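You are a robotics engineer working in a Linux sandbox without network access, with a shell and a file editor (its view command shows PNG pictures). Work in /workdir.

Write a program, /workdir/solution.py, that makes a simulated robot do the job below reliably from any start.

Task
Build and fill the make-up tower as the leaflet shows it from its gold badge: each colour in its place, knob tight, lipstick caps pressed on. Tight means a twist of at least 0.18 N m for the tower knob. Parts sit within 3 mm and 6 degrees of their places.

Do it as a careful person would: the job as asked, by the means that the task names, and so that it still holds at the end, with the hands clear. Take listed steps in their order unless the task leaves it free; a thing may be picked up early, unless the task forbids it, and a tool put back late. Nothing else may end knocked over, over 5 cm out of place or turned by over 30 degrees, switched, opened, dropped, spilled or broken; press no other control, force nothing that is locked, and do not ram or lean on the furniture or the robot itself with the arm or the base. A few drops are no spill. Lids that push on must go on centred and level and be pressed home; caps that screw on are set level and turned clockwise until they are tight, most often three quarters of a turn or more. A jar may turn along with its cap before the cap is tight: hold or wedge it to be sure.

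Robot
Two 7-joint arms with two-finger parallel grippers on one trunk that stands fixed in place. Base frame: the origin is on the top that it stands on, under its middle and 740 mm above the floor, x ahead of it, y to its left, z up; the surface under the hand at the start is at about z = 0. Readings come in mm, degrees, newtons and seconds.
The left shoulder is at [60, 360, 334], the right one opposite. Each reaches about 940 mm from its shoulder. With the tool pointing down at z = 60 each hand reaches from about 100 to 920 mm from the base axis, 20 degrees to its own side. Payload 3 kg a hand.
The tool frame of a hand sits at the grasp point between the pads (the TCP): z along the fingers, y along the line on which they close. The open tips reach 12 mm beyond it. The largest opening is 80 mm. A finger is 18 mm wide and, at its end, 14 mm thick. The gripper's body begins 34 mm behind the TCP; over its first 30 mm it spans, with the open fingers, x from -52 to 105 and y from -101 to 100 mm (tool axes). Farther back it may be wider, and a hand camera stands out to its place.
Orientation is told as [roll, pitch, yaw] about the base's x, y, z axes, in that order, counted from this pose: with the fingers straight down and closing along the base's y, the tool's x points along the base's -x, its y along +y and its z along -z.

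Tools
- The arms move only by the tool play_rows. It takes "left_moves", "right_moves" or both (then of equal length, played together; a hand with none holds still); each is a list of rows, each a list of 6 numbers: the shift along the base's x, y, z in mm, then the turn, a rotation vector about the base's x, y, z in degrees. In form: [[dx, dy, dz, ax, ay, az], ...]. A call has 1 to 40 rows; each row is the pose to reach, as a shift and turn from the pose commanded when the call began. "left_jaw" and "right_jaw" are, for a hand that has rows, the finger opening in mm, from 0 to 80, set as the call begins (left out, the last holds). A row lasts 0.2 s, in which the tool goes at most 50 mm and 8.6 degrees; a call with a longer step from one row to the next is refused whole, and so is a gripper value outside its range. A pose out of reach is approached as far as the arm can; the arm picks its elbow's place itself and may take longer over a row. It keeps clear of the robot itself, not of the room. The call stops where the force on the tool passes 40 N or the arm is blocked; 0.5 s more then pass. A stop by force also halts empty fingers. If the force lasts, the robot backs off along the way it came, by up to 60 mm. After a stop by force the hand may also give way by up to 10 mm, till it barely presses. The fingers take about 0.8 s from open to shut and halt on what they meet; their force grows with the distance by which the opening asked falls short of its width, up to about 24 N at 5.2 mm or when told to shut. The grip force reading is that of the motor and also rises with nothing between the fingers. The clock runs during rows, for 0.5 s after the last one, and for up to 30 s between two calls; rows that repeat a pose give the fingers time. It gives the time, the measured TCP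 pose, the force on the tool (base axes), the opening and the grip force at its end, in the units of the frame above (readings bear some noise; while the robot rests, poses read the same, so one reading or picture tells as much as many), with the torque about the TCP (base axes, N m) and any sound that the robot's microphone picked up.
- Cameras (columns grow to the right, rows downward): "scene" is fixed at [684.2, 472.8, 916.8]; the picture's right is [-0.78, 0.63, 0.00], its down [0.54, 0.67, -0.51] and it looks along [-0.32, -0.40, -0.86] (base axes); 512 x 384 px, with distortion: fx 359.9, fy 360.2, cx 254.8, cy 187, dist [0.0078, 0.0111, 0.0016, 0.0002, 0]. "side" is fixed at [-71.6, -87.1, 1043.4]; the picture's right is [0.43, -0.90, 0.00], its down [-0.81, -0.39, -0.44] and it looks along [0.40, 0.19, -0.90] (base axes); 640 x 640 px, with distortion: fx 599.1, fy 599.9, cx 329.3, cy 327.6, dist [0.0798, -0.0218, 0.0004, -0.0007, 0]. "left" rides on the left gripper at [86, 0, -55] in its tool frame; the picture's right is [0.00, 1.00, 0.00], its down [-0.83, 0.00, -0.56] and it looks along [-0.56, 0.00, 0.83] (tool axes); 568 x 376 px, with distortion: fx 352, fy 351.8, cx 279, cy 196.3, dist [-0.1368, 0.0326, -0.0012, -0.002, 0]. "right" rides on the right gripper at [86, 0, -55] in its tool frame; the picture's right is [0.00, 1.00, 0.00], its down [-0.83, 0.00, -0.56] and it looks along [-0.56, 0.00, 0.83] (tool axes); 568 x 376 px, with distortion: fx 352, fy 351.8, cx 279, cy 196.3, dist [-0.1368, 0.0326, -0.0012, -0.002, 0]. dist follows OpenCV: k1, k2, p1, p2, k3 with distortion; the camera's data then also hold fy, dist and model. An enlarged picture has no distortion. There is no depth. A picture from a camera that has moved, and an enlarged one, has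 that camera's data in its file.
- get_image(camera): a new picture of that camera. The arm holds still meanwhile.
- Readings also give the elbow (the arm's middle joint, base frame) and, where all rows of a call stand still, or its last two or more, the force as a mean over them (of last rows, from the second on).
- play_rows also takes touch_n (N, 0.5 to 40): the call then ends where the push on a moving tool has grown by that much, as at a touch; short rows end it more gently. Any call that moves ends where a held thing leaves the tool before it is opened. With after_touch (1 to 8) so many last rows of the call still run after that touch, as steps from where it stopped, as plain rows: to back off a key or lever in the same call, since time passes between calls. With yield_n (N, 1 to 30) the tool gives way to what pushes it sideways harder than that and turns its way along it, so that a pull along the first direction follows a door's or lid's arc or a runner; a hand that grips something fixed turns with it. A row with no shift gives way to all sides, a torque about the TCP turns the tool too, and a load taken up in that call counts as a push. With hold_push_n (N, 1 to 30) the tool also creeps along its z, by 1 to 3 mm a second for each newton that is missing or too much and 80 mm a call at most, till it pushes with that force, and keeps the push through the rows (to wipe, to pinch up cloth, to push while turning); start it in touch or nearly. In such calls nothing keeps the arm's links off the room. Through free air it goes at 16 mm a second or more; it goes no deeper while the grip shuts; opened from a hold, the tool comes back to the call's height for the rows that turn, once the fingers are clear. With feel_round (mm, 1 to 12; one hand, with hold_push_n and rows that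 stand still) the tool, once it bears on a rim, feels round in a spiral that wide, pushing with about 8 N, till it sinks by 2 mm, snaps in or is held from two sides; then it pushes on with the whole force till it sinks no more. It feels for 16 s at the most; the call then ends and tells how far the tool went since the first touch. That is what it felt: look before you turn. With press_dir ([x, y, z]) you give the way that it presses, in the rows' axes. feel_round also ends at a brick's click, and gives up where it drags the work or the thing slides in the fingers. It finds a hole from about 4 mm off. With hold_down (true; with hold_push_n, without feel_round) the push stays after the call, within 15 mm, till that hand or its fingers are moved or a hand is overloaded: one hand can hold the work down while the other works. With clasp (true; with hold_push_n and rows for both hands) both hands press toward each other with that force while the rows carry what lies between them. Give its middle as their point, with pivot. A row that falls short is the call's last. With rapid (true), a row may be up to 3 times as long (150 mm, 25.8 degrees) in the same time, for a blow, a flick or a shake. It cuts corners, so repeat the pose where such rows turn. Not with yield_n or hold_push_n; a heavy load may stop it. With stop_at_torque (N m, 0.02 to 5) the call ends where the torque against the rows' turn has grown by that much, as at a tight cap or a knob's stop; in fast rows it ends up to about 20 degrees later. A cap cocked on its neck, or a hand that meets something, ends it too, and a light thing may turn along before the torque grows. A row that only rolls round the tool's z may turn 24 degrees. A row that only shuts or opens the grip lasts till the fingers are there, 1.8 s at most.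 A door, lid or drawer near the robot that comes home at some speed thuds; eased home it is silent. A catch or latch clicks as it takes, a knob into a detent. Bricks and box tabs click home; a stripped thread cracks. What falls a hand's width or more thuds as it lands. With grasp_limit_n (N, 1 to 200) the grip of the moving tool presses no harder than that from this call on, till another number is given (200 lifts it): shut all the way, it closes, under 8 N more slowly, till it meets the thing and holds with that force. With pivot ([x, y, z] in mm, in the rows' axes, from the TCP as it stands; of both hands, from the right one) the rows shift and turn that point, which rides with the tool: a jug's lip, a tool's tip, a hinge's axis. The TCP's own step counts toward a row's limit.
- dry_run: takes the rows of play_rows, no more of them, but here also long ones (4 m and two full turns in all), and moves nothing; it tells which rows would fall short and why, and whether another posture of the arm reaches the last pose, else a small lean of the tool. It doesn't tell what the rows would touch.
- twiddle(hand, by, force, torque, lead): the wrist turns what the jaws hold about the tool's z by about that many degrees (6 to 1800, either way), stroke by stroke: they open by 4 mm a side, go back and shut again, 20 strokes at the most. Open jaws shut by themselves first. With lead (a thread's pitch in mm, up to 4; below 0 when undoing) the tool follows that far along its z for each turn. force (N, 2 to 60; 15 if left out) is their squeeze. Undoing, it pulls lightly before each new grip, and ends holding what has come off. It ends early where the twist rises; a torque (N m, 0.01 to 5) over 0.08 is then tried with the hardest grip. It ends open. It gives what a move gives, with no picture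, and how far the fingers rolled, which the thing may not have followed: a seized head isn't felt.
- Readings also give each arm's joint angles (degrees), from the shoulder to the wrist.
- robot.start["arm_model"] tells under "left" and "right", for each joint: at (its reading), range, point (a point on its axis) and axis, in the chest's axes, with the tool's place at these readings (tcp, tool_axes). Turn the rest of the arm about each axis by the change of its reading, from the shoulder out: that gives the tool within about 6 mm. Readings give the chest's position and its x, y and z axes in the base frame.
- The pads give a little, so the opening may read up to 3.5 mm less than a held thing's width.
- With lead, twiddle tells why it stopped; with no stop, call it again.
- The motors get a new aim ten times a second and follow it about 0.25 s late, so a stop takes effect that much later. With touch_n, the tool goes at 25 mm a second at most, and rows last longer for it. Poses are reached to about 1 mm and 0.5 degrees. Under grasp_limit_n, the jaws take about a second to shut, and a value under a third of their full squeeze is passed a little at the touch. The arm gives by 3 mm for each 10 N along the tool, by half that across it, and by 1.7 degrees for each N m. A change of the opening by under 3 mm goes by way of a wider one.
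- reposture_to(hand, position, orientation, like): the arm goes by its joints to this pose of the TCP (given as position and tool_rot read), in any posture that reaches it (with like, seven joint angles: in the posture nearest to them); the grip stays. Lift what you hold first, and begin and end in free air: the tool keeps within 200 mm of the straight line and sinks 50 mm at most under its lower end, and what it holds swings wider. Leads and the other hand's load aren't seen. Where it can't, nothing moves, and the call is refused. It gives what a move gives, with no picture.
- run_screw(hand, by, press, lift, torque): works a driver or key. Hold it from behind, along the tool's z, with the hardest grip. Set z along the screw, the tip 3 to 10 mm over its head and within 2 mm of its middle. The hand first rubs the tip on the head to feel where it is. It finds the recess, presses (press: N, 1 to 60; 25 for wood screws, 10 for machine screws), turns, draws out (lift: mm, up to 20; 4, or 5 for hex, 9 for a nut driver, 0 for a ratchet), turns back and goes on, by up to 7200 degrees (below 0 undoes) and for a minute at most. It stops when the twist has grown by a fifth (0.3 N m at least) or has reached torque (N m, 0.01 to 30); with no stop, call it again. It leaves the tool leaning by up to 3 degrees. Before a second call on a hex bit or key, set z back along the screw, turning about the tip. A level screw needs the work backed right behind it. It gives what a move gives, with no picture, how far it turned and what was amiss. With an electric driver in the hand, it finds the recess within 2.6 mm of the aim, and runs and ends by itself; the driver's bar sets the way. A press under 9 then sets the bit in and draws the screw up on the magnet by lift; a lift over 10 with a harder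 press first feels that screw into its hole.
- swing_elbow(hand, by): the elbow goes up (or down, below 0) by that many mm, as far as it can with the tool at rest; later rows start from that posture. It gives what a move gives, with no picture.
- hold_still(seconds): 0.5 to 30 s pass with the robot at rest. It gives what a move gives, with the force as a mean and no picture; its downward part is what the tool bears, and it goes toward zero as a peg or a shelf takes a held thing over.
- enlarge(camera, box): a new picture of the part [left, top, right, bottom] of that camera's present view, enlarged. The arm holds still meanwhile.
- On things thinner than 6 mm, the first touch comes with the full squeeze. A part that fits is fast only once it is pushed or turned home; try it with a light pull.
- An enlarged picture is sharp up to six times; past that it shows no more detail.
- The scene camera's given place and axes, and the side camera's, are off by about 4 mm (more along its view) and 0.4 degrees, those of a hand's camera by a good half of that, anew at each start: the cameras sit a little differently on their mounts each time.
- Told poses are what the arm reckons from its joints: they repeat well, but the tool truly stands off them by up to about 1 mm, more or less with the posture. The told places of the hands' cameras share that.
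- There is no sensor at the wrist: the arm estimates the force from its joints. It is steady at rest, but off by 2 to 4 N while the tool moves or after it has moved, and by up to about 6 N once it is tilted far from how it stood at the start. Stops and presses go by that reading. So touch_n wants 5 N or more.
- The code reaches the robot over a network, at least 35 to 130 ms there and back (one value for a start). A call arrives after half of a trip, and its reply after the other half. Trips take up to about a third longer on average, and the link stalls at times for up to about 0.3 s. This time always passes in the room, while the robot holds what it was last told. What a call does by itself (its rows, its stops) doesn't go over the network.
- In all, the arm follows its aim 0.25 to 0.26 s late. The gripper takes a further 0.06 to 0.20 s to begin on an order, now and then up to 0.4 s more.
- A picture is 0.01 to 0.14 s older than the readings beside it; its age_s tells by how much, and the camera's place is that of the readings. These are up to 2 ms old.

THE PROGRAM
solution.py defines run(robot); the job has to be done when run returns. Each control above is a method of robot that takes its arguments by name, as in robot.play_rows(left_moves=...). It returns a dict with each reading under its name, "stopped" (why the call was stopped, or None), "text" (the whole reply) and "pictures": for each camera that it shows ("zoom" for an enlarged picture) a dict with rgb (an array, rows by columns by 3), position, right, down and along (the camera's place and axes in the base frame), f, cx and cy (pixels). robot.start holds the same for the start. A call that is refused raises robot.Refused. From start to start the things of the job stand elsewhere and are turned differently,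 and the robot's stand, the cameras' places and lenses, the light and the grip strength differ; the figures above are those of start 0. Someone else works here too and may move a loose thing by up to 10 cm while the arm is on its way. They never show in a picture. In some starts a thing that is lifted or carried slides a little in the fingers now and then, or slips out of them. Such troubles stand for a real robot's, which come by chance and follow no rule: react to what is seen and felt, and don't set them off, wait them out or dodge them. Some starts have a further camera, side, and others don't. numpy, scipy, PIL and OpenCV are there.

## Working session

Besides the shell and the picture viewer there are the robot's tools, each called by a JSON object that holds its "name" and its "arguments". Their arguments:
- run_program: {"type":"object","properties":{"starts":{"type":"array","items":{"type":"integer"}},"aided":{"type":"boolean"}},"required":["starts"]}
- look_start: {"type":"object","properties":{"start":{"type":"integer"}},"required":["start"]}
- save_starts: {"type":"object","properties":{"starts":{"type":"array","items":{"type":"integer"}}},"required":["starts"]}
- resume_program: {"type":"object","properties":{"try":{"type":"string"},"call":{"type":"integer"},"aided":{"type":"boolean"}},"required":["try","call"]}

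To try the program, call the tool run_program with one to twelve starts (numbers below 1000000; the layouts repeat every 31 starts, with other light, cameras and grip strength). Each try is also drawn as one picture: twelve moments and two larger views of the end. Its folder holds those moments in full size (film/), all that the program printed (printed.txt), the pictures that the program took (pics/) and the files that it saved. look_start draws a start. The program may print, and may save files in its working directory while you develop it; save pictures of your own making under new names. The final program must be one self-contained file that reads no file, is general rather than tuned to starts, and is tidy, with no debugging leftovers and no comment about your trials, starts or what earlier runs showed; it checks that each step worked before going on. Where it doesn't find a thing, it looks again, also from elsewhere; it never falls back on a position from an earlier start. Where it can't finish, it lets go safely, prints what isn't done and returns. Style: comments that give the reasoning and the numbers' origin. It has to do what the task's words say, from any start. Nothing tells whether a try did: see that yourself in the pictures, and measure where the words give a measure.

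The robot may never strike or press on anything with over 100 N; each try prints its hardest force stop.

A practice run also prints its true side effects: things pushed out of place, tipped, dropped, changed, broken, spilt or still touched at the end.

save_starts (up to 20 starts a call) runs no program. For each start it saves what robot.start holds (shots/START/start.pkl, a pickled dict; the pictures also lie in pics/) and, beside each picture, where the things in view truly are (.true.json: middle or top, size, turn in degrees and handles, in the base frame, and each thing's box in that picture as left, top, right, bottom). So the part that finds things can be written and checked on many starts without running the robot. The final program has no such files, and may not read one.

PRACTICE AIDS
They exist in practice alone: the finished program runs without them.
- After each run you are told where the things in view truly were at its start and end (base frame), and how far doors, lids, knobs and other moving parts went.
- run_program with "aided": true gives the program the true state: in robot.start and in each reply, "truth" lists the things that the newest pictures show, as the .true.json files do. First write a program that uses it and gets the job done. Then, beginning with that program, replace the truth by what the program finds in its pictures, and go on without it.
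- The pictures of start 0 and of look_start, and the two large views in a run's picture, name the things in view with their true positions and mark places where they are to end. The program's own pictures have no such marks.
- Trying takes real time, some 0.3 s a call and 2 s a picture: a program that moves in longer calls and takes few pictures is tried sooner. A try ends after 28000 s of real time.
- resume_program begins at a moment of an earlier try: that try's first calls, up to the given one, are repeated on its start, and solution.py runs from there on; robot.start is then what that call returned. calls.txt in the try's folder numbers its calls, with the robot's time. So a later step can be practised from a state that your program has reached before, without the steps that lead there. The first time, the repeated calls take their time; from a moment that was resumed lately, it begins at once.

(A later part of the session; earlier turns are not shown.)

```bash
cd /workdir && ls && wc -l src/*.py dev/*.py | tail -80
```

```text
dev
pics
runs
shots
solution.py
src
start0
    14 dev/k1.py
    37 dev/lib0.py
    11 dev/log.py
    16 dev/m2.py
    37 dev/m3.py
    18 dev/m4.py
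    34 dev/m5.py
    59 dev/meas.py
    16 dev/mk.py
    23 dev/mklay.py
    10 dev/mkstate.py
   144 dev/mock.py
     9 dev/mont.py
    10 dev/ov.py
    42 dev/rep.py
    15 dev/room.py
    13 dev/see.py
    36 dev/surv.py
    32 dev/survey0.py
    13 dev/t1.py
     9 dev/t10.py
    15 dev/t11.py
    14 dev/t12.py
    15 dev/t13.py
    27 dev/t14.py
    14 dev/t15.py
    17 dev/t16.py
    25 dev/t17.py
    10 dev/t18.py
    14 dev/t19.py
     7 dev/t2.py
    30 dev/t20.py
    15 dev/t21.py
    12 dev/t22.py
    19 dev/t23.py
    16 dev/t24.py
    18 dev/t25.py
    26 dev/t26.py
     9 dev/t27.py
    18 dev/t28.py
    27 dev/t29.py
    15 dev/t3.py
    12 dev/t30.py
    18 dev/t31.py
    21 dev/t32.py
    15 dev/t33.py
     7 dev/t34.py
    23 dev/t35.py
    13 dev/t36.py
    19 dev/t37.py
    12 dev/t38.py
     6 dev/t39.py
    10 dev/t4.py
    10 dev/t40.py
     6 dev/t41.py
    16 dev/t42.py
     8 dev/t43.py
    16 dev/t44.py
    16 dev/t45.py
    22 dev/t46.py
    18 dev/t47.py
    13 dev/t48.py
    14 dev/t49.py
    11 dev/t5.py
    21 dev/t50.py
    18 dev/t51.py
     9 dev/t6.py
    32 dev/t7.py
    12 dev/t8.py
    14 dev/t9.py
     9 dev/tr.py
    40 dev/x1.py
    38 dev/x2.py
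    44 dev/x3.py
    53 dev/x4.py
    29 dev/x5.py
    33 dev/x6.py
    25 dev/x7.py
    24 dev/xc.py
  4511 total
```

```bash
cd /workdir && cat src/a_base.py src/b_parts.py
```

```text
"""Builds and fills the make-up tower with two arms and their hand cameras."""
import itertools
from collections import namedtuple
from contextlib import suppress
from copy import copy

import cv2
import numpy as np
from scipy.spatial.transform import Rotation

HANDS = ("left", "right")


class Trouble(Exception):
    """A step did not work out; whoever catches it tries again or gives up."""


class OutOfReach(Trouble):
    """A way was turned down before the arm moved."""


class Lost(Trouble):
    """A thing has to be looked for again."""

    def __init__(self, thing, why="isn't where it was"):
        super().__init__(f"the {NAMES.get(thing.kind, thing.kind)} {why}")
        self.thing = thing


# ---------------------------------------------------------------- poses and solids
# Poses are 4 x 4 matrices. Lengths are in mm, angles in degrees.

def shift(x=0.0, y=0.0, z=0.0):
    pose = np.eye(4)
    pose[:3, 3] = x, y, z
    return pose


def turn(x=0.0, y=0.0, z=0.0):
    """The turn by this rotation vector."""
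    pose = np.eye(4)
    pose[:3, :3] = Rotation.from_rotvec([x, y, z], degrees=True).as_matrix()
    return pose


def inverse(pose):
    return np.linalg.inv(pose)


def carried(pose, points):
    """The points, given in the pose's frame, in the outer frame."""
    return np.asarray(points, float) @ pose[:3, :3].T + pose[:3, 3]


def difference(start, goal):
    """Shift and rotation vector from start to goal, in the outer axes."""
    spin = Rotation.from_matrix(goal[:3, :3] @ start[:3, :3].T)
    return np.r_[goal[:3, 3] - start[:3, 3], spin.as_rotvec(degrees=True)]


def nudged(pose, change):
    """The counterpart of difference: the pose after that shift and turn."""
    moved = turn(*change[3:]) @ pose
    moved[:3, 3] = pose[:3, 3] + change[:3]
    return moved


def heading(pose):
    return np.degrees(np.arctan2(pose[1, 0], pose[0, 0]))


def slant(pose):
    """The angle between the pose's z and the vertical."""
    return np.degrees(np.arccos(np.clip(pose[2, 2], -1, 1)))


def apart(a, b):
    """The level distance between two poses."""
    return np.linalg.norm(a[:2, 3] - b[:2, 3])


def lies(pose):
    return 45 < slant(pose) < 135


def alike(a, b):
    return apart(a, b) < 8 and abs(slant(a) - slant(b)) < 45


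def unit(vectors):
    return vectors / (np.linalg.norm(vectors, axis=-1, keepdims=True) + 1e-12)


# A box, or a cylinder along its z. A cylinder may have a bore and a rounded upper edge.
Solid = namedtuple("Solid", "pose half paint round bore fillet", defaults=(False, 0.0, 0.0))


def cylinder(radius, low, high, paint=None, x=0.0, y=0.0, bore=0.0, fillet=0.0):
    half = np.array([radius, radius, (high - low) / 2])
    return Solid(shift(x, y, (low + high) / 2), half, paint, True, bore, fillet)


def box(xs, ys, zs, paint=None):
    spans = np.array([xs, ys, zs], float)
    return Solid(shift(*spans.mean(1)), np.abs(spans[:, 1] - spans[:, 0]) / 2, paint)


def placed(pose, solids):
    return [solid._replace(pose=pose @ solid.pose) for solid in solids]


def top(solid):
    return solid.pose[2, 3] + np.abs(solid.pose[2, :3]) @ solid.half


def fourfold(solids):
    return [solid for k in range(4) for solid in placed(turn(z=90 * k), solids)]


def distance(points, solid):
    """From each point to the solid's surface, below zero inside it."""
    local = (points - solid.pose[:3, 3]) @ solid.pose[:3, :3]
    if solid.round:
        radius = np.hypot(local[..., 0], local[..., 1])
        wall = np.maximum(radius - solid.half[0], solid.bore - radius if solid.bore else -np.inf)
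        out = np.stack([wall, np.abs(local[..., 2]) - solid.half[2]], -1)
    else:
        out = np.abs(local) - solid.half
    return np.linalg.norm(np.maximum(out, 0), axis=-1) + np.minimum(out.max(-1), 0)


def clearance(centres, radii, solids, enough=40.0):
    """The least gap between balls (the last but one axis) and solids, up to `enough`."""
    gap = np.full(centres.shape[:-2], enough)
    each = centres.reshape(-1, *centres.shape[-2:])
    low, high = each.min(0) - radii[:, None] - enough, each.max(0) + radii[:, None] + enough
    for solid in solids:
        extent = np.abs(solid.pose[:3, :3]) @ solid.half
        middle = solid.pose[:3, 3]
        near = ((middle + extent > low) & (middle - extent < high)).all(1)
        if near.any():
            gap = np.minimum(gap, (distance(centres[..., near, :], solid) - radii[near]).min(-1))
    return gap


def round_span(start, rays, radius):
    """Where rays enter and leave an endless cylinder about the z axis."""
    square = rays[:, 0] ** 2 + rays[:, 1] ** 2 + 1e-12
    middle = -(rays[:, :2] @ start[:2]) / square
    half = middle ** 2 - (start[:2] @ start[:2] - radius ** 2) / square
    half = np.where(half > 0, np.sqrt(np.abs(half)), -np.inf)
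    return middle - half, middle + half


def cast(origin, rays, solids):
    """For each ray, the number of the first solid that it meets (or -1) and the normal there."""
    depth, which = np.full(len(rays), np.inf), np.full(len(rays), -1)
    normals = np.tile([0.0, 0.0, 1.0], (len(rays), 1))
    for number, solid in enumerate(solids):
        towards = solid.pose[:3, 3] - origin
        along = rays @ towards
        near = np.flatnonzero(towards @ towards - along * np.abs(along) < solid.half @ solid.half)
        if not len(near):
            continue
        start, local = -towards @ solid.pose[:3, :3], rays[near] @ solid.pose[:3, :3] + 1e-12
        enter = (-np.sign(local) * solid.half - start) / local
        leave = (np.sign(local) * solid.half - start) / local
        if solid.round:
            enter[:, 1] = -np.inf
            enter[:, 0], leave[:, 0] = round_span(start, local, solid.half[0])
        face, first, last = enter.argmax(1), enter.max(1), leave.min(1)
        normal = -np.eye(3)[face] * np.sign(local)
        if solid.round:
            inside = np.zeros(len(near), bool)
            if solid.bore:
                opens, closes = round_span(start, local, solid.bore)
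                inside = (opens < first) & (first < closes)
                first = np.where(inside, closes, first)
            outward = unit((start + np.clip(first, 0, 1e4)[:, None] * local) * [1, 1, 0])
            normal = np.where(inside[:, None], -outward, np.where(face[:, None] == 0, outward, normal))
        hit = (0 < first) & (first < last) & (first < depth[near])
        depth[near[hit]], which[near[hit]] = first[hit], number
        normals[near[hit]] = normal[hit] @ solid.pose[:3, :3].T
    return which, normals, depth


# ---------------------------------------------------------------- the things
# Sizes are measured in close pictures. Each thing's frame lies at the middle of its foot.

POTS = ("black", "yellow", "green", "blue")
LIPSTICKS = ("purple", "pink", "orange", "red")
NAMES = {**{colour: colour + " pot" for colour in POTS}, **{colour: colour + " lipstick" for colour in LIPSTICKS}}
FLOOR, DECK = 14.0, 70.0  # the heights on which the fins and pots, and the tray, come to rest
RING, SOCKET, FIN_MIDDLE = 53.2, 40.1, 48.0  # distances from the tower's axis

JAR = [cylinder(15, 0, 3), cylinder(18.8, 3, 23, "white")]  # a pot without its lid; the foot is rounded
SHAPES = {
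    "base": [cylinder(83, 0, FLOOR, "white"), cylinder(87, 1.4, 24.2, "white", bore=83),
             box((-13, 13), (-13, 13), (FLOOR, DECK), "white"), box((-8, 8), (-8, 8), (DECK, 74.6), "white"),
             cylinder(3, 74.6, 90, "gold"),
             *fourfold([cylinder(23, FLOOR, 19, "white", RING / 2 ** 0.5, RING / 2 ** 0.5, bore=20.3),
                        *[box((13, 19), (1.75 * side, 4.75 * side), (FLOOR, 66), "white") for side in (-1, 1)],
                        *[box((76, 83), (1.75 * side, 4.75 * side), (FLOOR, 26), "white") for side in (-1, 1)]])],
    "fin": [box((-34, 34), (-1.5, 1.5), (0, 55), "fin")],
    "tray": [cylinder(57.1, 0.8, 5.6, "white", bore=11.9),
             *fourfold([box((8.35, 12), (-12, 12), (0.8, 5.6), "white"),
                        cylinder(13.9, 5.6, 22, "white", SOCKET, bore=11.3)])],
    "knob": [cylinder(12.5, 0, 3.5, "gold"), cylinder(8, 3.5, 18, "gold"), cylinder(13, 18, 36, "gold", fillet=2.5)],
    "cap": [cylinder(10.3, 0, 37, "gold", fillet=0.5)],
    **{colour: [*JAR, cylinder(19.6, 23, 33, colour, fillet=1.5)] for colour in POTS},
    **{colour: [cylinder(10, 0, 34, colour), cylinder(7.5, 34, 52, "gold"), cylinder(6, 52, 62, colour, fillet=4)]
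       for colour in LIPSTICKS},
    "black": [*JAR, cylinder(19.6, 23, 32.9, "black", fillet=1.5), cylinder(19.6, 32.9, 33, "shine", fillet=1.5)],
    "leaflet": placed(turn(y=-60), [box((0, 300), (-215, 215), (-6, 6))]),
    "fin rack": [box((-20, 20), (-60, 60), (0, 15), "dark wood")],
    "wooden rack": [box((-95, 95), (-22, 22), (0, 15), "wood")],
}


def on_its_side(radius, length):
    return [turn(z=yaw) @ shift(z=radius) @ turn(x=90) @ shift(z=-length / 2) for yaw in range(0, 360, 8)]


def on_its_head(length):
    return [shift(z=length) @ turn(x=180)]


# The further ways in which a thing may rest after a fall. A cap on its head has its upright outline.
FALLEN = {"fin": [on_its_side(1.5, 55)], "cap": [on_its_side(10.3, 37)],
          "knob": [on_its_side(12.8, 36), on_its_head(36)],
          **{colour: [on_its_side(19.2, 33), on_its_head(33)] for colour in POTS},
          **{colour: [on_its_side(10, 62)] for colour in LIPSTICKS}}
```

```bash
cd /workdir && cat src/d_arm.py src/c_vision.py
```

```text
# ---------------------------------------------------------------- the arms

DOWN = np.diag([-1.0, 1.0, -1.0, 1.0])  # the tool's axes at roll, pitch and yaw zero
CAMERA = shift(86, 0, -55) @ turn(y=-34.18) @ turn(z=90)  # the hand camera in the tool frame, as told
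PAD = 3.5  # the pads run from 5 behind the TCP to 12 beyond it; this is their middle

# The post between the arms with its foot and bracket, measured in pictures.
POST = [cylinder(50, 0, 50), cylinder(44, 50, 88), box((-125, 72), (-26, 26), (88, 104)),
        cylinder(27, 104, 118, None, -98), cylinder(16, 104, 1200)]


def tool_pose(position, yaw, lean=0.0):
    """Fingers down; a lean above zero lifts the camera's side of the hand."""
    return shift(*position) @ turn(z=yaw) @ turn(y=lean) @ DOWN


def beads(start, end, count, radius):
    return np.c_[np.linspace(start, end, count), np.full(count, radius)]


def hand_balls(opening):
    """Balls (x, y, z, radius) in the tool frame that fill the gripper.

    A finger is 14 thick at its pad and flares to 26 at 21 behind the TCP.
    """
    balls = [beads((x, -89, -46), (x, 89, -46), 15, 12) for x in (-8, 8)]
    balls += [beads((0, -72, -72), (0, 72, -72), 7, 30), beads((0, -72, -122), (0, 72, -122), 2, 22),
              beads((-39, 0, -57), (-39, 0, -76), 2, 16), beads((88, 0, -64), (88, 0, -64), 1, 22),
              beads((40, 0, -86), (60, 0, -78), 2, 10), beads((0, 0, -128), (0, 0, -215), 3, 47)]
    for side, x in itertools.product((-1, 1), (-7, 0, 7)):
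        tip, knuckle = side * (opening / 2 + 12), side * (opening / 2 + 24)
        balls += [beads((x, tip, 10), (1.1 * x, knuckle, -21), 6, 2),
                  beads((x, side * (opening / 2 + 2), 10), (1.1 * x, knuckle, -30), 2, 2)]
    return np.vstack(balls)


UPPER_ARM, FOREARM = 3, 11  # the numbers of their first balls


class Arm:
    """The kinematics and bulk of one arm, from the model that the robot tells."""

    def __init__(self, model, chest):
        self.at = np.array(model["at"], float)
        self.low, self.high = np.array(model["range"], float).T
        self.points = carried(chest, model["point"])
        self.axes = unit(np.array(model["axis"]) @ chest[:3, :3].T)
        self.tool_at = shift(*carried(chest, model["tcp"]))
        axes = chest[:3, :3] @ np.array(model["tool_axes"]).T
        self.tool_at[:3, :3] = Rotation.from_matrix(axes).as_matrix()
        self.shoulder = shoulder = self.points[0]
        upper, elbow, wrist = self.points[2:5]
        forearm = wrist + self.axes[4] * ((elbow - wrist) @ self.axes[4])
        # The links are tubes of some 115 across; the joints' housings stand out along their axes.
        links = {1: [beads(shoulder - 72 * self.axes[1], shoulder + 72 * self.axes[1], 3, 58)],
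                 2: [beads(shoulder, upper, 6, 60)[1:]],
                 3: [beads(elbow - 55 * self.axes[3], elbow + 55 * self.axes[3], 3, 58)],
                 4: [beads(forearm, wrist, 7, 56)[:-1]],
                 5: [beads(wrist - 75 * self.axes[5], wrist + 10 * self.axes[5], 3, 52)]}
        self.link_of = np.concatenate([[k] * len(b) for k, rows in links.items() for b in rows])
        self.link_balls = np.vstack([b for rows in links.values() for b in rows])
        x, y = shoulder[:2]
        self.foot = [cylinder(74, 0, 25, None, x, y), cylinder(64, 25, 140, None, x, y),
                     cylinder(57, 140, 390, None, x, y),
                     box((x - 155, x), (y - 95, y + 95), (0, 25)), box((x - 130, x), (y - 65, y + 65), (25, 110))]

    def links(self, joints):
        """For rows of joint angles, how each link has moved from the model's posture."""
        angles = np.radians(joints - self.at)
        step = np.tile(np.eye(4), (len(joints), 1, 1))
        moves = [step.copy()]
        for axis, point, angle in zip(self.axes, self.points, angles.T):
            step[:, :3, :3] = Rotation.from_rotvec(angle[:, None] * axis).as_matrix()
            step[:, :3, 3] = point - step[:, :3, :3] @ point
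            moves.append(moves[-1] @ step)
        return np.stack(moves, 1)

    def tool(self, joints):
        return self.links(joints)[:, 7] @ self.tool_at

    def balls(self, joints, in_hand):
        """Centres and radii of the links' balls, followed by those given in the tool frame."""
        links = self.links(joints)
        moves = links[:, self.link_of]
        on_arm = np.einsum("nbij,bj->nbi", moves[..., :3, :3], self.link_balls[:, :3]) + moves[..., :3, 3]
        tool = links[:, 7] @ self.tool_at
        on_tool = in_hand[:, :3] @ tool[:, :3, :3].transpose(0, 2, 1) + tool[:, None, :3, 3]
        return np.concatenate([on_arm, on_tool], 1), np.r_[self.link_balls[:, 3], in_hand[:, 3]]

    def slack(self, joints):
        """How far the joints are from their nearest end."""
        return np.minimum(joints - self.low, self.high - joints).min(-1)

    def solve(self, poses, joints, rounds=40, wrap=True):
        """Joint angles for the poses by damped least squares from these, and which are reached."""
        joints = np.array(joints, float)
        low, high = self.low + 1.5, self.high - 1.5
        middle = (low[6] + high[6]) / 2
        low[6], high[6] = -np.inf, np.inf  # the last joint is wrapped into its range afterwards
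        for k in range(rounds + 1):
            links = self.links(joints)
            tool = links[:, 7] @ self.tool_at
            spin = Rotation.from_matrix(poses[:, :3, :3] @ tool[:, :3, :3].transpose(0, 2, 1))
            error = np.c_[(poses[:, :3, 3] - tool[:, :3, 3]) / 300, spin.as_rotvec()]
            if k == rounds:
                break
            axes = np.einsum("nkij,kj->nki", links[:, :7, :3, :3], self.axes)
            points = np.einsum("nkij,kj->nki", links[:, :7, :3, :3], self.points) + links[:, :7, :3, 3]
            slopes = np.concatenate([np.cross(axes, tool[:, None, :3, 3] - points) / 300, axes], 2)
            # The spare freedom keeps the elbow up and eases joints out of the last 15 degrees of their range.
            wish = np.radians(np.maximum(low + 15 - joints, 0) - np.maximum(joints - high + 15, 0))
            wish[:, 2] -= np.radians(joints[:, 2]) / 2
            wish *= 0.3 * (k < rounds - 4)
            # A joint that is pressed against its end leaves the work to the others.
            pull = np.einsum("nki,ni->nk", slopes, error)
            slopes[((joints <= low) & (pull < 0)) | ((joints >= high) & (pull > 0))] = 0
            rest = error - np.einsum("nki,nk->ni", slopes, wish)
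            square = slopes.transpose(0, 2, 1) @ slopes + 1e-3 * np.eye(6)
            step = wish + (slopes @ np.linalg.solve(square, rest[..., None]))[..., 0]
            step *= np.minimum(1, 0.4 / (np.abs(step).max(1, keepdims=True) + 1e-9))
            joints = np.clip(joints + np.degrees(step), low, high)
        if wrap:
            joints[:, 6] = (joints[:, 6] - middle + 180) % 360 - 180 + middle
        return joints, (np.linalg.norm(error, axis=1) < 1 / 300) & (self.slack(joints) > 1)

    def seeds(self, poses):
        """Starting angles: elbow up, and swung round to face each pose."""
        towards = poses[:, :3, 3] - 150 * poses[:, :3, 2] - self.shoulder
        joints = np.tile([0.0, 10, 0, 130, 0, 50, 0], (len(poses), 1))
        joints[:, 0] += np.degrees(np.arctan2(towards[:, 1], towards[:, 0])) * self.axes[0, 2]
        # The last joint starts so that the hand is already turned the right way round.
        reached = self.tool(joints)
        spin = Rotation.from_matrix(reached[:, :3, :3].transpose(0, 2, 1) @ poses[:, :3, :3]).as_quat()
        joints[:, 6] += np.degrees(2 * np.arctan2(spin[:, 2], spin[:, 3])) * (self.axes[6] @ self.tool_at[:3, 2])
        return joints

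    def posture(self, pose):
        return self.solve(pose[None], self.seeds(pose[None]))[0][0]

    def track(self, joints, poses):
        """The postures that the robot takes along the poses. It turns its joints as little as it can."""
        postures = [joints]
        for pose in poses:
            postures.append(self.solve(pose[None], postures[-1][None], 2, False)[0][0])
        return np.array(postures[1:])


# ---------------------------------------------------------------- pictures

# Red, green and blue of faces that look up, in parts of the table's grey, as measured in pictures.
PAINTS = {"table": (0.85, 0.85, 0.85), "white": (1.6, 1.53, 1.43), "shine": (0.6, 0.6, 0.6), "pad": (0.25, 0.25, 0.25),
          "gold": (1.2, 0.93, 0.42), "fin": (1.6, 1.0, 0.94), "wood": (1.3, 0.9, 0.6), "dark wood": (0.8, 0.55, 0.4),
          "black": (0.5, 0.5, 0.5), "yellow": (1.87, 1.57, 0.6), "green": (1.13, 1.43, 1.08),
          "blue": (0.92, 1.13, 1.47), "purple": (0.8, 0.46, 0.8), "pink": (1.5, 0.9, 1.04),
          "orange": (1.55, 0.87, 0.52), "red": (1.3, 0.45, 0.46), None: (np.nan,) * 3}


def tint(colours):
    """Hue and strength of colours, whatever their brightness, as complex numbers."""
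    red, green, blue = np.moveaxis(np.log(np.asarray(colours) + 0.03), -1, 0)
    return (red - blue) / 2 ** 0.5 + 1j * (red + blue - 2 * green) / 6 ** 0.5


def likeness(colours, paint):
    """From 0 to 1, how much the colours look like the paint. Shine and blur weaken a hue but keep it."""
    seen = tint(colours)
    if paint in ("white", "black"):
        return np.clip((0.25 - np.abs(seen)) / 0.1, 0, 1)
    wanted = tint(PAINTS[paint])
    seen = seen * np.conj(wanted) / abs(wanted)
    strong = np.clip(2.5 * seen.real / abs(wanted) - 0.5, 0, 1)
    return strong * np.exp(-(seen.imag / (0.03 + 0.2 * np.abs(seen))) ** 2)


def table_grey(rgb):
    """The middle one of the colours without much hue, which is the table's."""
    sample = rgb[::4, ::4].reshape(-1, 3) + 1.0
    plain = np.abs(tint(sample)) < 0.22
    return np.median(sample[plain] if plain.any() else sample, 0)


def camera_pose(data):
    pose = shift(*data["position"])
    pose[:3, :3] = Rotation.from_matrix(np.column_stack([data["right"], data["down"], data["along"]])).as_matrix()
    return pose


class Picture:
    """One picture of a hand camera, in parts of the table's grey. `riders` are the fingers and their load."""

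    def __init__(self, data, grey, camera, riders):
        self.camera, self.riders = camera, riders
        self.focal = np.array([data["f"], data.get("fy", data["f"])])
        self.centre = np.array([data["cx"], data["cy"]])
        self.lens = np.array(data.get("dist", np.zeros(5)), float)
        self.size = np.array(data["rgb"].shape[1::-1])
        self.colours = cv2.GaussianBlur((data["rgb"] / grey).astype(np.float32), (0, 0), 0.7)

    def without(self, count):
        """The same picture, with the last so many riders no longer taken to hide anything."""
        bare = copy(self)
        bare.riders = self.riders[:-count]
        return bare

    def pixels(self, points, camera=None):
        camera = self.camera if camera is None else camera
        local = (points - camera[:3, 3]) @ camera[:3, :3]
        x, y = np.moveaxis(np.clip(local[..., :2] / np.maximum(local[..., 2:], 1), -1.5, 1.5), -1, 0)
        k1, k2, p1, p2, k3 = self.lens
        square = x * x + y * y
        radial = 1 + square * (k1 + square * (k2 + square * k3))
        bent = np.stack([x * radial + 2 * p1 * x * y + p2 * (square + 2 * x * x),
                         y * radial + 2 * p2 * x * y + p1 * (square + 2 * y * y)], -1)
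        return bent * self.focal + self.centre

    def inside(self, pixels, margin=3):
        return ((pixels > margin) & (pixels < self.size - 1 - margin)).all(-1)

    def at(self, pixels, image=None):
        """The colours, or another image's values, at a table of pixels."""
        return cv2.remap(self.colours if image is None else image, pixels.astype(np.float32), None,
                         cv2.INTER_LINEAR, borderMode=cv2.BORDER_REPLICATE)

    def cover(self, solids):
        """An image that is one where the fingers or these solids are."""
        image = np.zeros(self.size[::-1], np.float32)
        for solid in [*self.riders, *solids]:
            rim = np.exp(2j * np.pi * np.arange(12) / 12) if solid.round else np.array([1 + 1j, 1 - 1j, 1j - 1, -1 - 1j])
            corners = np.c_[np.tile(np.c_[rim.real, rim.imag], (2, 1)), np.repeat([-1, 1], len(rim))] * solid.half
            corners = carried(solid.pose, corners)
            if ((corners - self.camera[:3, 3]) @ self.camera[:3, 2] > 20).all():
                cv2.fillConvexPoly(image, cv2.convexHull(self.pixels(corners).astype(np.int32)), 1)
        return cv2.dilate(image, np.ones((5, 5)))

    def shows(self, points, others=()):
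        """Which of the points are in the picture and not hidden."""
        eye = self.camera[:3, 3]
        hidden = cast(eye, unit(points - eye), [*self.riders, *others])[2] < np.linalg.norm(points - eye, axis=1)
        return self.inside(self.pixels(points)) & ~hidden


# ---------------------------------------------------------------- matching shapes to pictures

def edges(solid, eye, spacing):
    """Rows of point, direction and the way to the rounded corner, along the solid's edges."""
    def line(start, end):
        count = max(3, round(np.linalg.norm(end - start) / spacing))
        points = start + np.outer((np.arange(count) + 0.5) / count, end - start)
        return np.c_[points, np.tile(unit(end - start), (count, 1)), np.zeros((count, 3))]

    rows, (radius, _, half) = [], solid.half
    if solid.round:
        eye = carried(inverse(solid.pose), eye)
        for wall, z in itertools.product([radius, solid.bore][:1 + bool(solid.bore)], (-half, half)):
            angles = np.linspace(0, 2 * np.pi, round(2 * np.pi * wall / spacing), endpoint=False)
            out = np.c_[np.cos(angles), np.sin(angles), 0 * angles]
            sunk = -0.29 * solid.fillet * (z > 0) * (out + [0, 0, 1])  # a quarter round's middle
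            rows.append(np.c_[wall * out + [0, 0, z], np.cross([0, 0, 1], out), sunk])
        for side in (-1, 1) if np.hypot(*eye[:2]) > radius else ():
            angle = np.arctan2(eye[1], eye[0]) + side * np.arccos(radius / np.hypot(*eye[:2]))
            limb = radius * np.array([np.cos(angle), np.sin(angle), 0])
            rows.append(line(limb - [0, 0, half], limb + [0, 0, half - solid.fillet]))
    else:
        for corner, axis in itertools.product(itertools.product((-1, 1), repeat=3), range(3)):
            if corner[axis] < 0:
                start = solid.half * corner
                rows.append(line(start, start * (1 - 2 * np.eye(3)[axis])))
    rows = np.vstack(rows).reshape(-1, 3, 3) @ solid.pose[:3, :3].T
    rows[:, 0] += solid.pose[:3, 3]
    return rows


class Outline:
    """The edges of a shape that a picture should show, and the step in colour across each.

    Looking for that very step keeps a match off shadows and off the other side of a thin wall.
    """

    def __init__(self, picture, shape, pose, others, camera=None):
        camera = picture.camera if camera is None else camera
        eye, solids = camera[:3, 3], placed(pose, shape)
< truncated lines 283-310 >
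...      hue = step - step.mean(1, keepdims=True)
        sought = hue + (step - hue) * np.clip(1.5 - np.linalg.norm(hue, axis=1, keepdims=True) / 0.14, 0.05, 1)
        self.step = sought[keep] / (sought * step)[keep].sum(1, keepdims=True)
        self.weights = np.minimum(size[keep], 0.8)
        self.inward = np.where(own[1], 1.0, -1.0)[keep]
        self.paints = np.array([solid.paint for solid in shape], object)[owner[keep]]

    def found(self, spots, half):
        """The steps across the edges (the last axis but one of `spots`), in parts of those expected."""
        found = ((self.picture.at(spots + half) - self.picture.at(spots - half)) * self.step).sum(-1)
        return np.where(self.paints == "shine", np.abs(found), found)  # shine may be light or dark

    def agreement(self, poses, width):
        """For each pose, the weighted sum of the steps that are found within `width` mm."""
        pixels = self.picture.pixels(self.points @ poses[:, :3, :3].transpose(0, 2, 1) + poses[:, None, :3, 3])
        half = self.normals * np.maximum(width * self.scale, 1.3)[:, None]
        return np.clip(self.found(pixels, half) / 0.5, -1, 1) @ self.weights

    def painted(self, pose, paint):
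        """The likeness to the paint just inside the edges that should have it."""
        pixels = self.picture.pixels(carried(pose, self.points))
        pixels += self.normals * (self.inward * np.maximum(self.scale, 2))[:, None]
        return likeness(self.picture.at(pixels[None])[0], paint)[self.paints == paint]

    def measure(self, pixels, reach):
        """How far from these pixels the steps lie within `reach` mm, and how sure each is."""
        span = np.maximum(reach * self.scale, 1.5)[:, None]
        offsets = np.linspace(-1, 1, 21) * span
        found = self.found(pixels + offsets.T[..., None] * self.normals, self.normals * np.maximum(span / 8, 0.8)).T
        best = (found * np.exp(-0.5 * (offsets / span) ** 2)).argmax(1)
        rows = np.arange(len(best))
        for _ in range(3):  # the nearer steps were favoured; this climbs to the chosen one's peak
            best = np.clip(best, 1, 19)
            best += np.sign(found[rows, best + 1] - found[rows, best - 1]).astype(int) * (
                np.maximum(found[rows, best + 1], found[rows, best - 1]) > found[rows, best])
        inner = np.clip(best, 1, 19)
        before, peak, after = (found[rows, inner + k] for k in (-1, 0, 1))
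        fine = np.clip(0.5 * (before - after) / np.minimum(before - 2 * peak + after, -1e-6), -1, 1)
        sure = np.clip(peak / 0.2, 0, 1) ** 2 * (best == inner) * self.weights
        return offsets[rows, inner] + fine * span[:, 0] / 10, sure


def outlines(pictures, shape, pose, others):
    middle = carried(pose, [0, 0, 15])
    near = [solid for solid in others if distance(middle, solid) < 250]
    found = [Outline(picture, shape, pose, near) for picture in pictures
             if picture.inside(picture.pixels(middle), -picture.size[0] / 4)]
    return [outline for outline in found if outline.count >= 12]


def changed(pose, frame, change):
    """The pose after a shift and turn in the frame's axes, about the frame's origin."""
    return frame @ shift(*change[:3]) @ turn(*change[3:]) @ inverse(frame) @ pose


ON_TABLE = (20, 20, 0, 0, 0, 20)  # how far a standing thing may be off: x, y, z and the turns about them


def fit(pictures, shape, pose, others=(), spread=ON_TABLE, frame=None, reaches=(3, 1.5, 0.7), camera_spread=(0,) * 6):
    """Moves a shape, and the camera on its mount if that has a spread, till the edges match.

    The spreads are the errors to be expected, in the axes of `frame` and of the camera.
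    """
    frame = shift(*pose[:3, 3]) if frame is None else frame
    spread = np.r_[spread, camera_spread].astype(float)
    free, change = np.flatnonzero(spread), np.zeros(12)
    near = [solid for solid in others if distance(pose[:3, 3], solid) < 250]

    def state(change):
        return changed(pose, frame, change[:6]), shift(*change[6:9]) @ turn(*change[9:])

    for reach in reaches:
        trials = [state(change + 0.05 * np.eye(12)[k]) for k in free]
        now, mount = state(change)
        slopes, offsets, weights = [], [], []
        for picture in pictures:
            outline = Outline(picture, shape, now, near, picture.camera @ mount)
            if outline.count < 12:
                continue
            pixels = picture.pixels(carried(now, outline.points), picture.camera @ mount)
            offset, sure = outline.measure(pixels, reach)
            moves = [picture.pixels(carried(p, outline.points), picture.camera @ m) - pixels for p, m in trials]
            # A pixel's noise and the shape's own error make one unit; neighbours err alike, so that
            # a picture counts as some twenty measurements.
            error = np.hypot(0.4, (0.15 + reach / 6) * outline.scale)
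            slopes.append((np.stack(moves, 1) * outline.normals[:, None]).sum(-1) / 0.05 / error[:, None])
            offsets.append(offset / error)
            weights.append(sure * 20 / max(outline.weights.sum(), 20))
        if not slopes:
            break
        slopes, offsets, weights = np.vstack(slopes), np.concatenate(offsets), np.concatenate(weights)
        step, prior = np.zeros(len(free)), spread[free] ** -2.0
        for tolerance in (9, 4, 2, 1.5, 1.5):
            weighted = slopes.T * weights / (1 + ((offsets - slopes @ step) / tolerance) ** 2)
            step = np.linalg.solve(weighted @ slopes + np.diag(prior), weighted @ offsets - prior * change[free])
        change[free] += step
    return state(change)


def match(pictures, shape, pose, others=(), paint=None):
    """From 0 to 1, how well the two best pictures show the shape there; None if none can tell."""
    scores = []
    for outline in outlines(pictures, shape, pose, others):
        score = outline.agreement(pose[None], 0.6)[0] / (outline.weights.sum() + 2)
        if paint:
            colour = outline.painted(pose, paint)
            score *= min(1, 1.6 * colour.mean()) if len(colour) > 5 else 0.5
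        scores.append(score)
    return np.mean(sorted(scores)[-2:]) if scores else None


def disc(radius, step):
    line = np.arange(-(radius // step), radius // step + 1) * step
    return np.array([(x, y, 0) for x in line for y in line if np.hypot(x, y) <= radius])


def search(pictures, shape, poses, shifts, others, step):
    """Of the poses, each tried with all the shifts, which lie a step apart, the one that fits best."""
    best, best_score = poses[0], -np.inf
    for pose in poses:
        trials = np.tile(pose, (len(shifts), 1, 1))
        trials[:, :3, 3] += carried(turn(z=heading(pose)), shifts)
        seen = outlines(pictures, shape, pose, others)
        if seen:
            scores = sum(o.agreement(trials, 0.7 * step) for o in seen) / sum(o.weights.sum() + 5 for o in seen)
            if scores.max() > best_score:
                best, best_score = trials[scores.argmax()], scores.max()
    return best


def settle(pictures, shape, poses, radius, others, step=1.5, spread=ON_TABLE):
    """A search and a fit. Long edges outweigh short ones till they are matched, so it is done twice."""
    for _ in range(1 if all(solid.round for solid in shape) else 2):
        pose = search(pictures, shape, poses, disc(radius, step), others, step)
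        poses = [fit(pictures, shape, pose, others, spread, reaches=(1.4 * step, 1.2, 0.7))[0]]
    return poses[0]


NARROWEST = 448.0  # the table reaches so far to each side at least, for the arms' feet stand on it
CELL = 4.0  # of the table's map, which reaches as far as the arms do
MAP = np.stack(np.meshgrid(np.arange(-180, 900, CELL), np.arange(-900, 900, CELL), indexing="ij"), -1)


class Overview:
    """Pictures laid over each other on a map of the table, to tell where to look for a thing."""

    def __init__(self, pictures):
        self.pictures, self.lookups = pictures, {}
        # The table is grey; the floor and the furniture round it are wood.
        plain = self.blend(lambda colours: np.abs(tint(colours)) < 0.2, 0)
        cells = cv2.findNonZero((blurred(np.nan_to_num(plain), 15) > 0.8).astype(np.uint8))
        self.table = np.zeros(MAP.shape[:2], np.uint8)
        if cells is not None:
            cv2.fillConvexPoly(self.table, cv2.convexHull(cells), 1)
        floor = blurred(np.nan_to_num(1 - plain), 45) > 0.58 * blurred(np.isfinite(plain), 45) + 0.01
        self.table &= 1 - cv2.dilate(floor.astype(np.uint8), np.ones((5, 5)))

    def blend(self, level, height, others=()):
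        """The mean over the pictures of an image made from their colours, for each cell at that height."""
        if height not in self.lookups:
            points = np.dstack([MAP, np.full(MAP.shape[:2], height)])
            self.lookups[height] = [picture.pixels(points).astype(np.float32) for picture in self.pictures]
        total, views = np.zeros((2, *MAP.shape[:2]))
        for picture, pixels in zip(self.pictures, self.lookups[height]):
            shown = picture.inside(pixels) & (picture.at(pixels, picture.cover(others)) < 0.5)
            total += shown * picture.at(pixels, level(picture.colours).astype(np.float32))
            views += shown
        return total / np.where(views > 0, views, np.nan)

    def spots(self, paint, height, radius, count, others):
        """The free places on the table where a patch of that paint and size stands out most."""
        def level(colours):
            bright = np.log(colours.min(-1) + 0.03)
            if paint == "black":  # a black lid may shine like the table, but its rim is always dark
                return 8 * np.clip(cv2.GaussianBlur(bright, (0, 0), 3) - bright - 0.04, 0, 0.2) * likeness(colours, paint)
            return bright if paint == "white" else likeness(colours, paint)

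        levels = np.nan_to_num(self.blend(level, height, others)) * self.table
        line = np.arange(-int(radius / CELL) - 2, int(radius / CELL) + 3) * CELL / (1.2 * radius)
        dome = np.clip(1 - line ** 2 - line[:, None] ** 2, 0, 1)
        inner, outer = cv2.filter2D(levels, -1, dome / dome.sum()), blurred(levels, max(5, radius / 3))
        # It has to stand out on seven sides of eight: a neighbour may be alike, but a line isn't a patch.
        sides = [np.roll(outer, np.round(turn(z=45 * k)[:2, 0] * (1.3 * radius + 12) / CELL).astype(int), (0, 1))
                 for k in range(8)]
        patch = inner - np.sort(sides, 0)[-2]
        peaks = np.argwhere((inner == cv2.dilate(inner, np.ones((len(line) // 2 | 1,) * 2))) & (patch > 0.015))
        peaks = sorted(map(tuple, peaks), key=lambda cell: -patch[cell])[:80]
        points = np.array([[*MAP[cell], 10] for cell in peaks]).reshape(-1, 1, 3)
        return points[clearance(points, np.zeros(1), others) > 5, 0, :2][:count] if peaks else []

    def leaflet(self):
        """The leaflet's pose, from its foot: a straight step to white, 420 long and no longer."""
        level = self.blend(lambda colours: np.log(colours.min(-1) + 0.03), 0)
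        steps = np.nan_to_num(np.clip(np.roll(level, -1, 0) - np.roll(level, 1, 0), -0.3, 0.3))
        along = np.arange(-300, 301, CELL)
        best, pose = 0, None
        for yaw in range(-30, 31):
            kernel = np.zeros((91, len(along)), np.float32)
            cells = carried(turn(z=yaw), np.c_[0 * along, along, 0 * along])[:, :2] / CELL
            rows, columns = np.round(cells + np.array(kernel.shape) // 2).astype(int).T
            kernel[rows, columns] = np.where(np.abs(along) < 210, 1, -1)
            scores = cv2.filter2D(steps, -1, kernel, borderType=cv2.BORDER_CONSTANT) * (MAP[..., 0] > 300)
            if scores.max() > best:
                best, pose = scores.max(), shift(*MAP.reshape(-1, 2)[scores.argmax()]) @ turn(z=yaw)
        return pose if best > 10 else None

    def width(self, side):
        """How far it is clear to that side: to a straight step from the table to a wall, or as far as is seen."""
        levels = np.dstack([self.blend(lambda colours: np.log(colours[..., k] + 0.03), 0) for k in range(3)])
        levels = np.ma.masked_invalid(levels[np.abs(MAP[:, 0, 0] - 330) < 230, ::side])
        steps, ys = levels[:, 4:] - levels[:, :-4], side * MAP[0, ::side, 1][2:-2]
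        seen = (steps[..., 0].count(0) > 0.4 * len(steps)) & (ys > NARROWEST - 20)
        # The table's ends give steps of 0.15 and more, shadows and the pictures' seams 0.09 at the most.
        sizes = np.linalg.norm(np.ma.median(steps, 0).filled(0), axis=1) * seen
        edge = np.argmax(sizes > max(0.12, 0.7 * sizes.max()))
        beyond = np.ma.median(levels[:, edge + 5:edge + 15].reshape(-1, 3), 0).filled(0)
        note("width", side, ys[edge], sizes.max(), ys[seen].max(), abs(tint(np.exp(beyond))))
        if sizes.max() > 0.12 and abs(tint(np.exp(beyond))) < 0.3:  # the floor, being wood, has a stronger hue
            return ys[edge] + CELL
        return ys[seen].max(initial=NARROWEST)

    def find(self, shape, paint, poses, others, tries=4):
        """Scores and poses of the likeliest places of a shape that rests in one of these poses."""
        paints = {solid.paint for solid in shape}
        clue = "white" if "white" in paints and slant(poses[0]) > 45 else paint  # a fallen pot shows little lid
        coloured = [solid for solid in placed(poses[0], shape) if solid.paint == clue]
        middle = np.mean([solid.pose[:3, 3] for solid in coloured], 0)
        radius = max((np.abs(solid.pose[:2, 3] - middle[:2]) + np.abs(solid.pose[:2, :3]) @ solid.half).max()
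                     for solid in coloured)
        found = []
        for spot in self.spots(clue, 10 * round(middle[2] / 10), radius, tries, others):
            trials = [shift(*spot) @ pose for pose in poses]
            pictures = nearest(self.pictures, trials[0], 3)
            pose = settle(pictures, shape, trials[::2], 28 + radius / 4, others, 2.2 + radius / 60)
            if len(poses) > 1 and (match(pictures, shape, pose, others) or 0) > 0.1:
                spot = (pose @ inverse(poses[0]))[:2, 3]
                pose = settle(pictures, shape, [shift(*spot) @ rest for rest in poses], 5, others, 2.2)
            point = carried(pose @ inverse(poses[0]), [[*middle[:2], 10]])
            if clearance(point, np.zeros(1), others) > min(radius, 19) - 8 - 10 * (slant(pose) > 45):
                found.append((match(pictures, shape, pose, others, paint) or 0, pose))
        return sorted(found, key=lambda item: -item[0])


def blurred(level, width):
    return cv2.GaussianBlur(level.astype(np.float32), (0, 0), width / CELL)


def nearest(pictures, pose, count):
    """The pictures that have this place nearest to their middle and not behind the fingers."""
    middle = carried(pose, [[0, 0, 15]])
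    showing = [picture for picture in pictures if picture.shows(middle)[0]]
    return sorted(showing, key=lambda picture: np.linalg.norm(picture.pixels(middle) - picture.centre))[:count]
```

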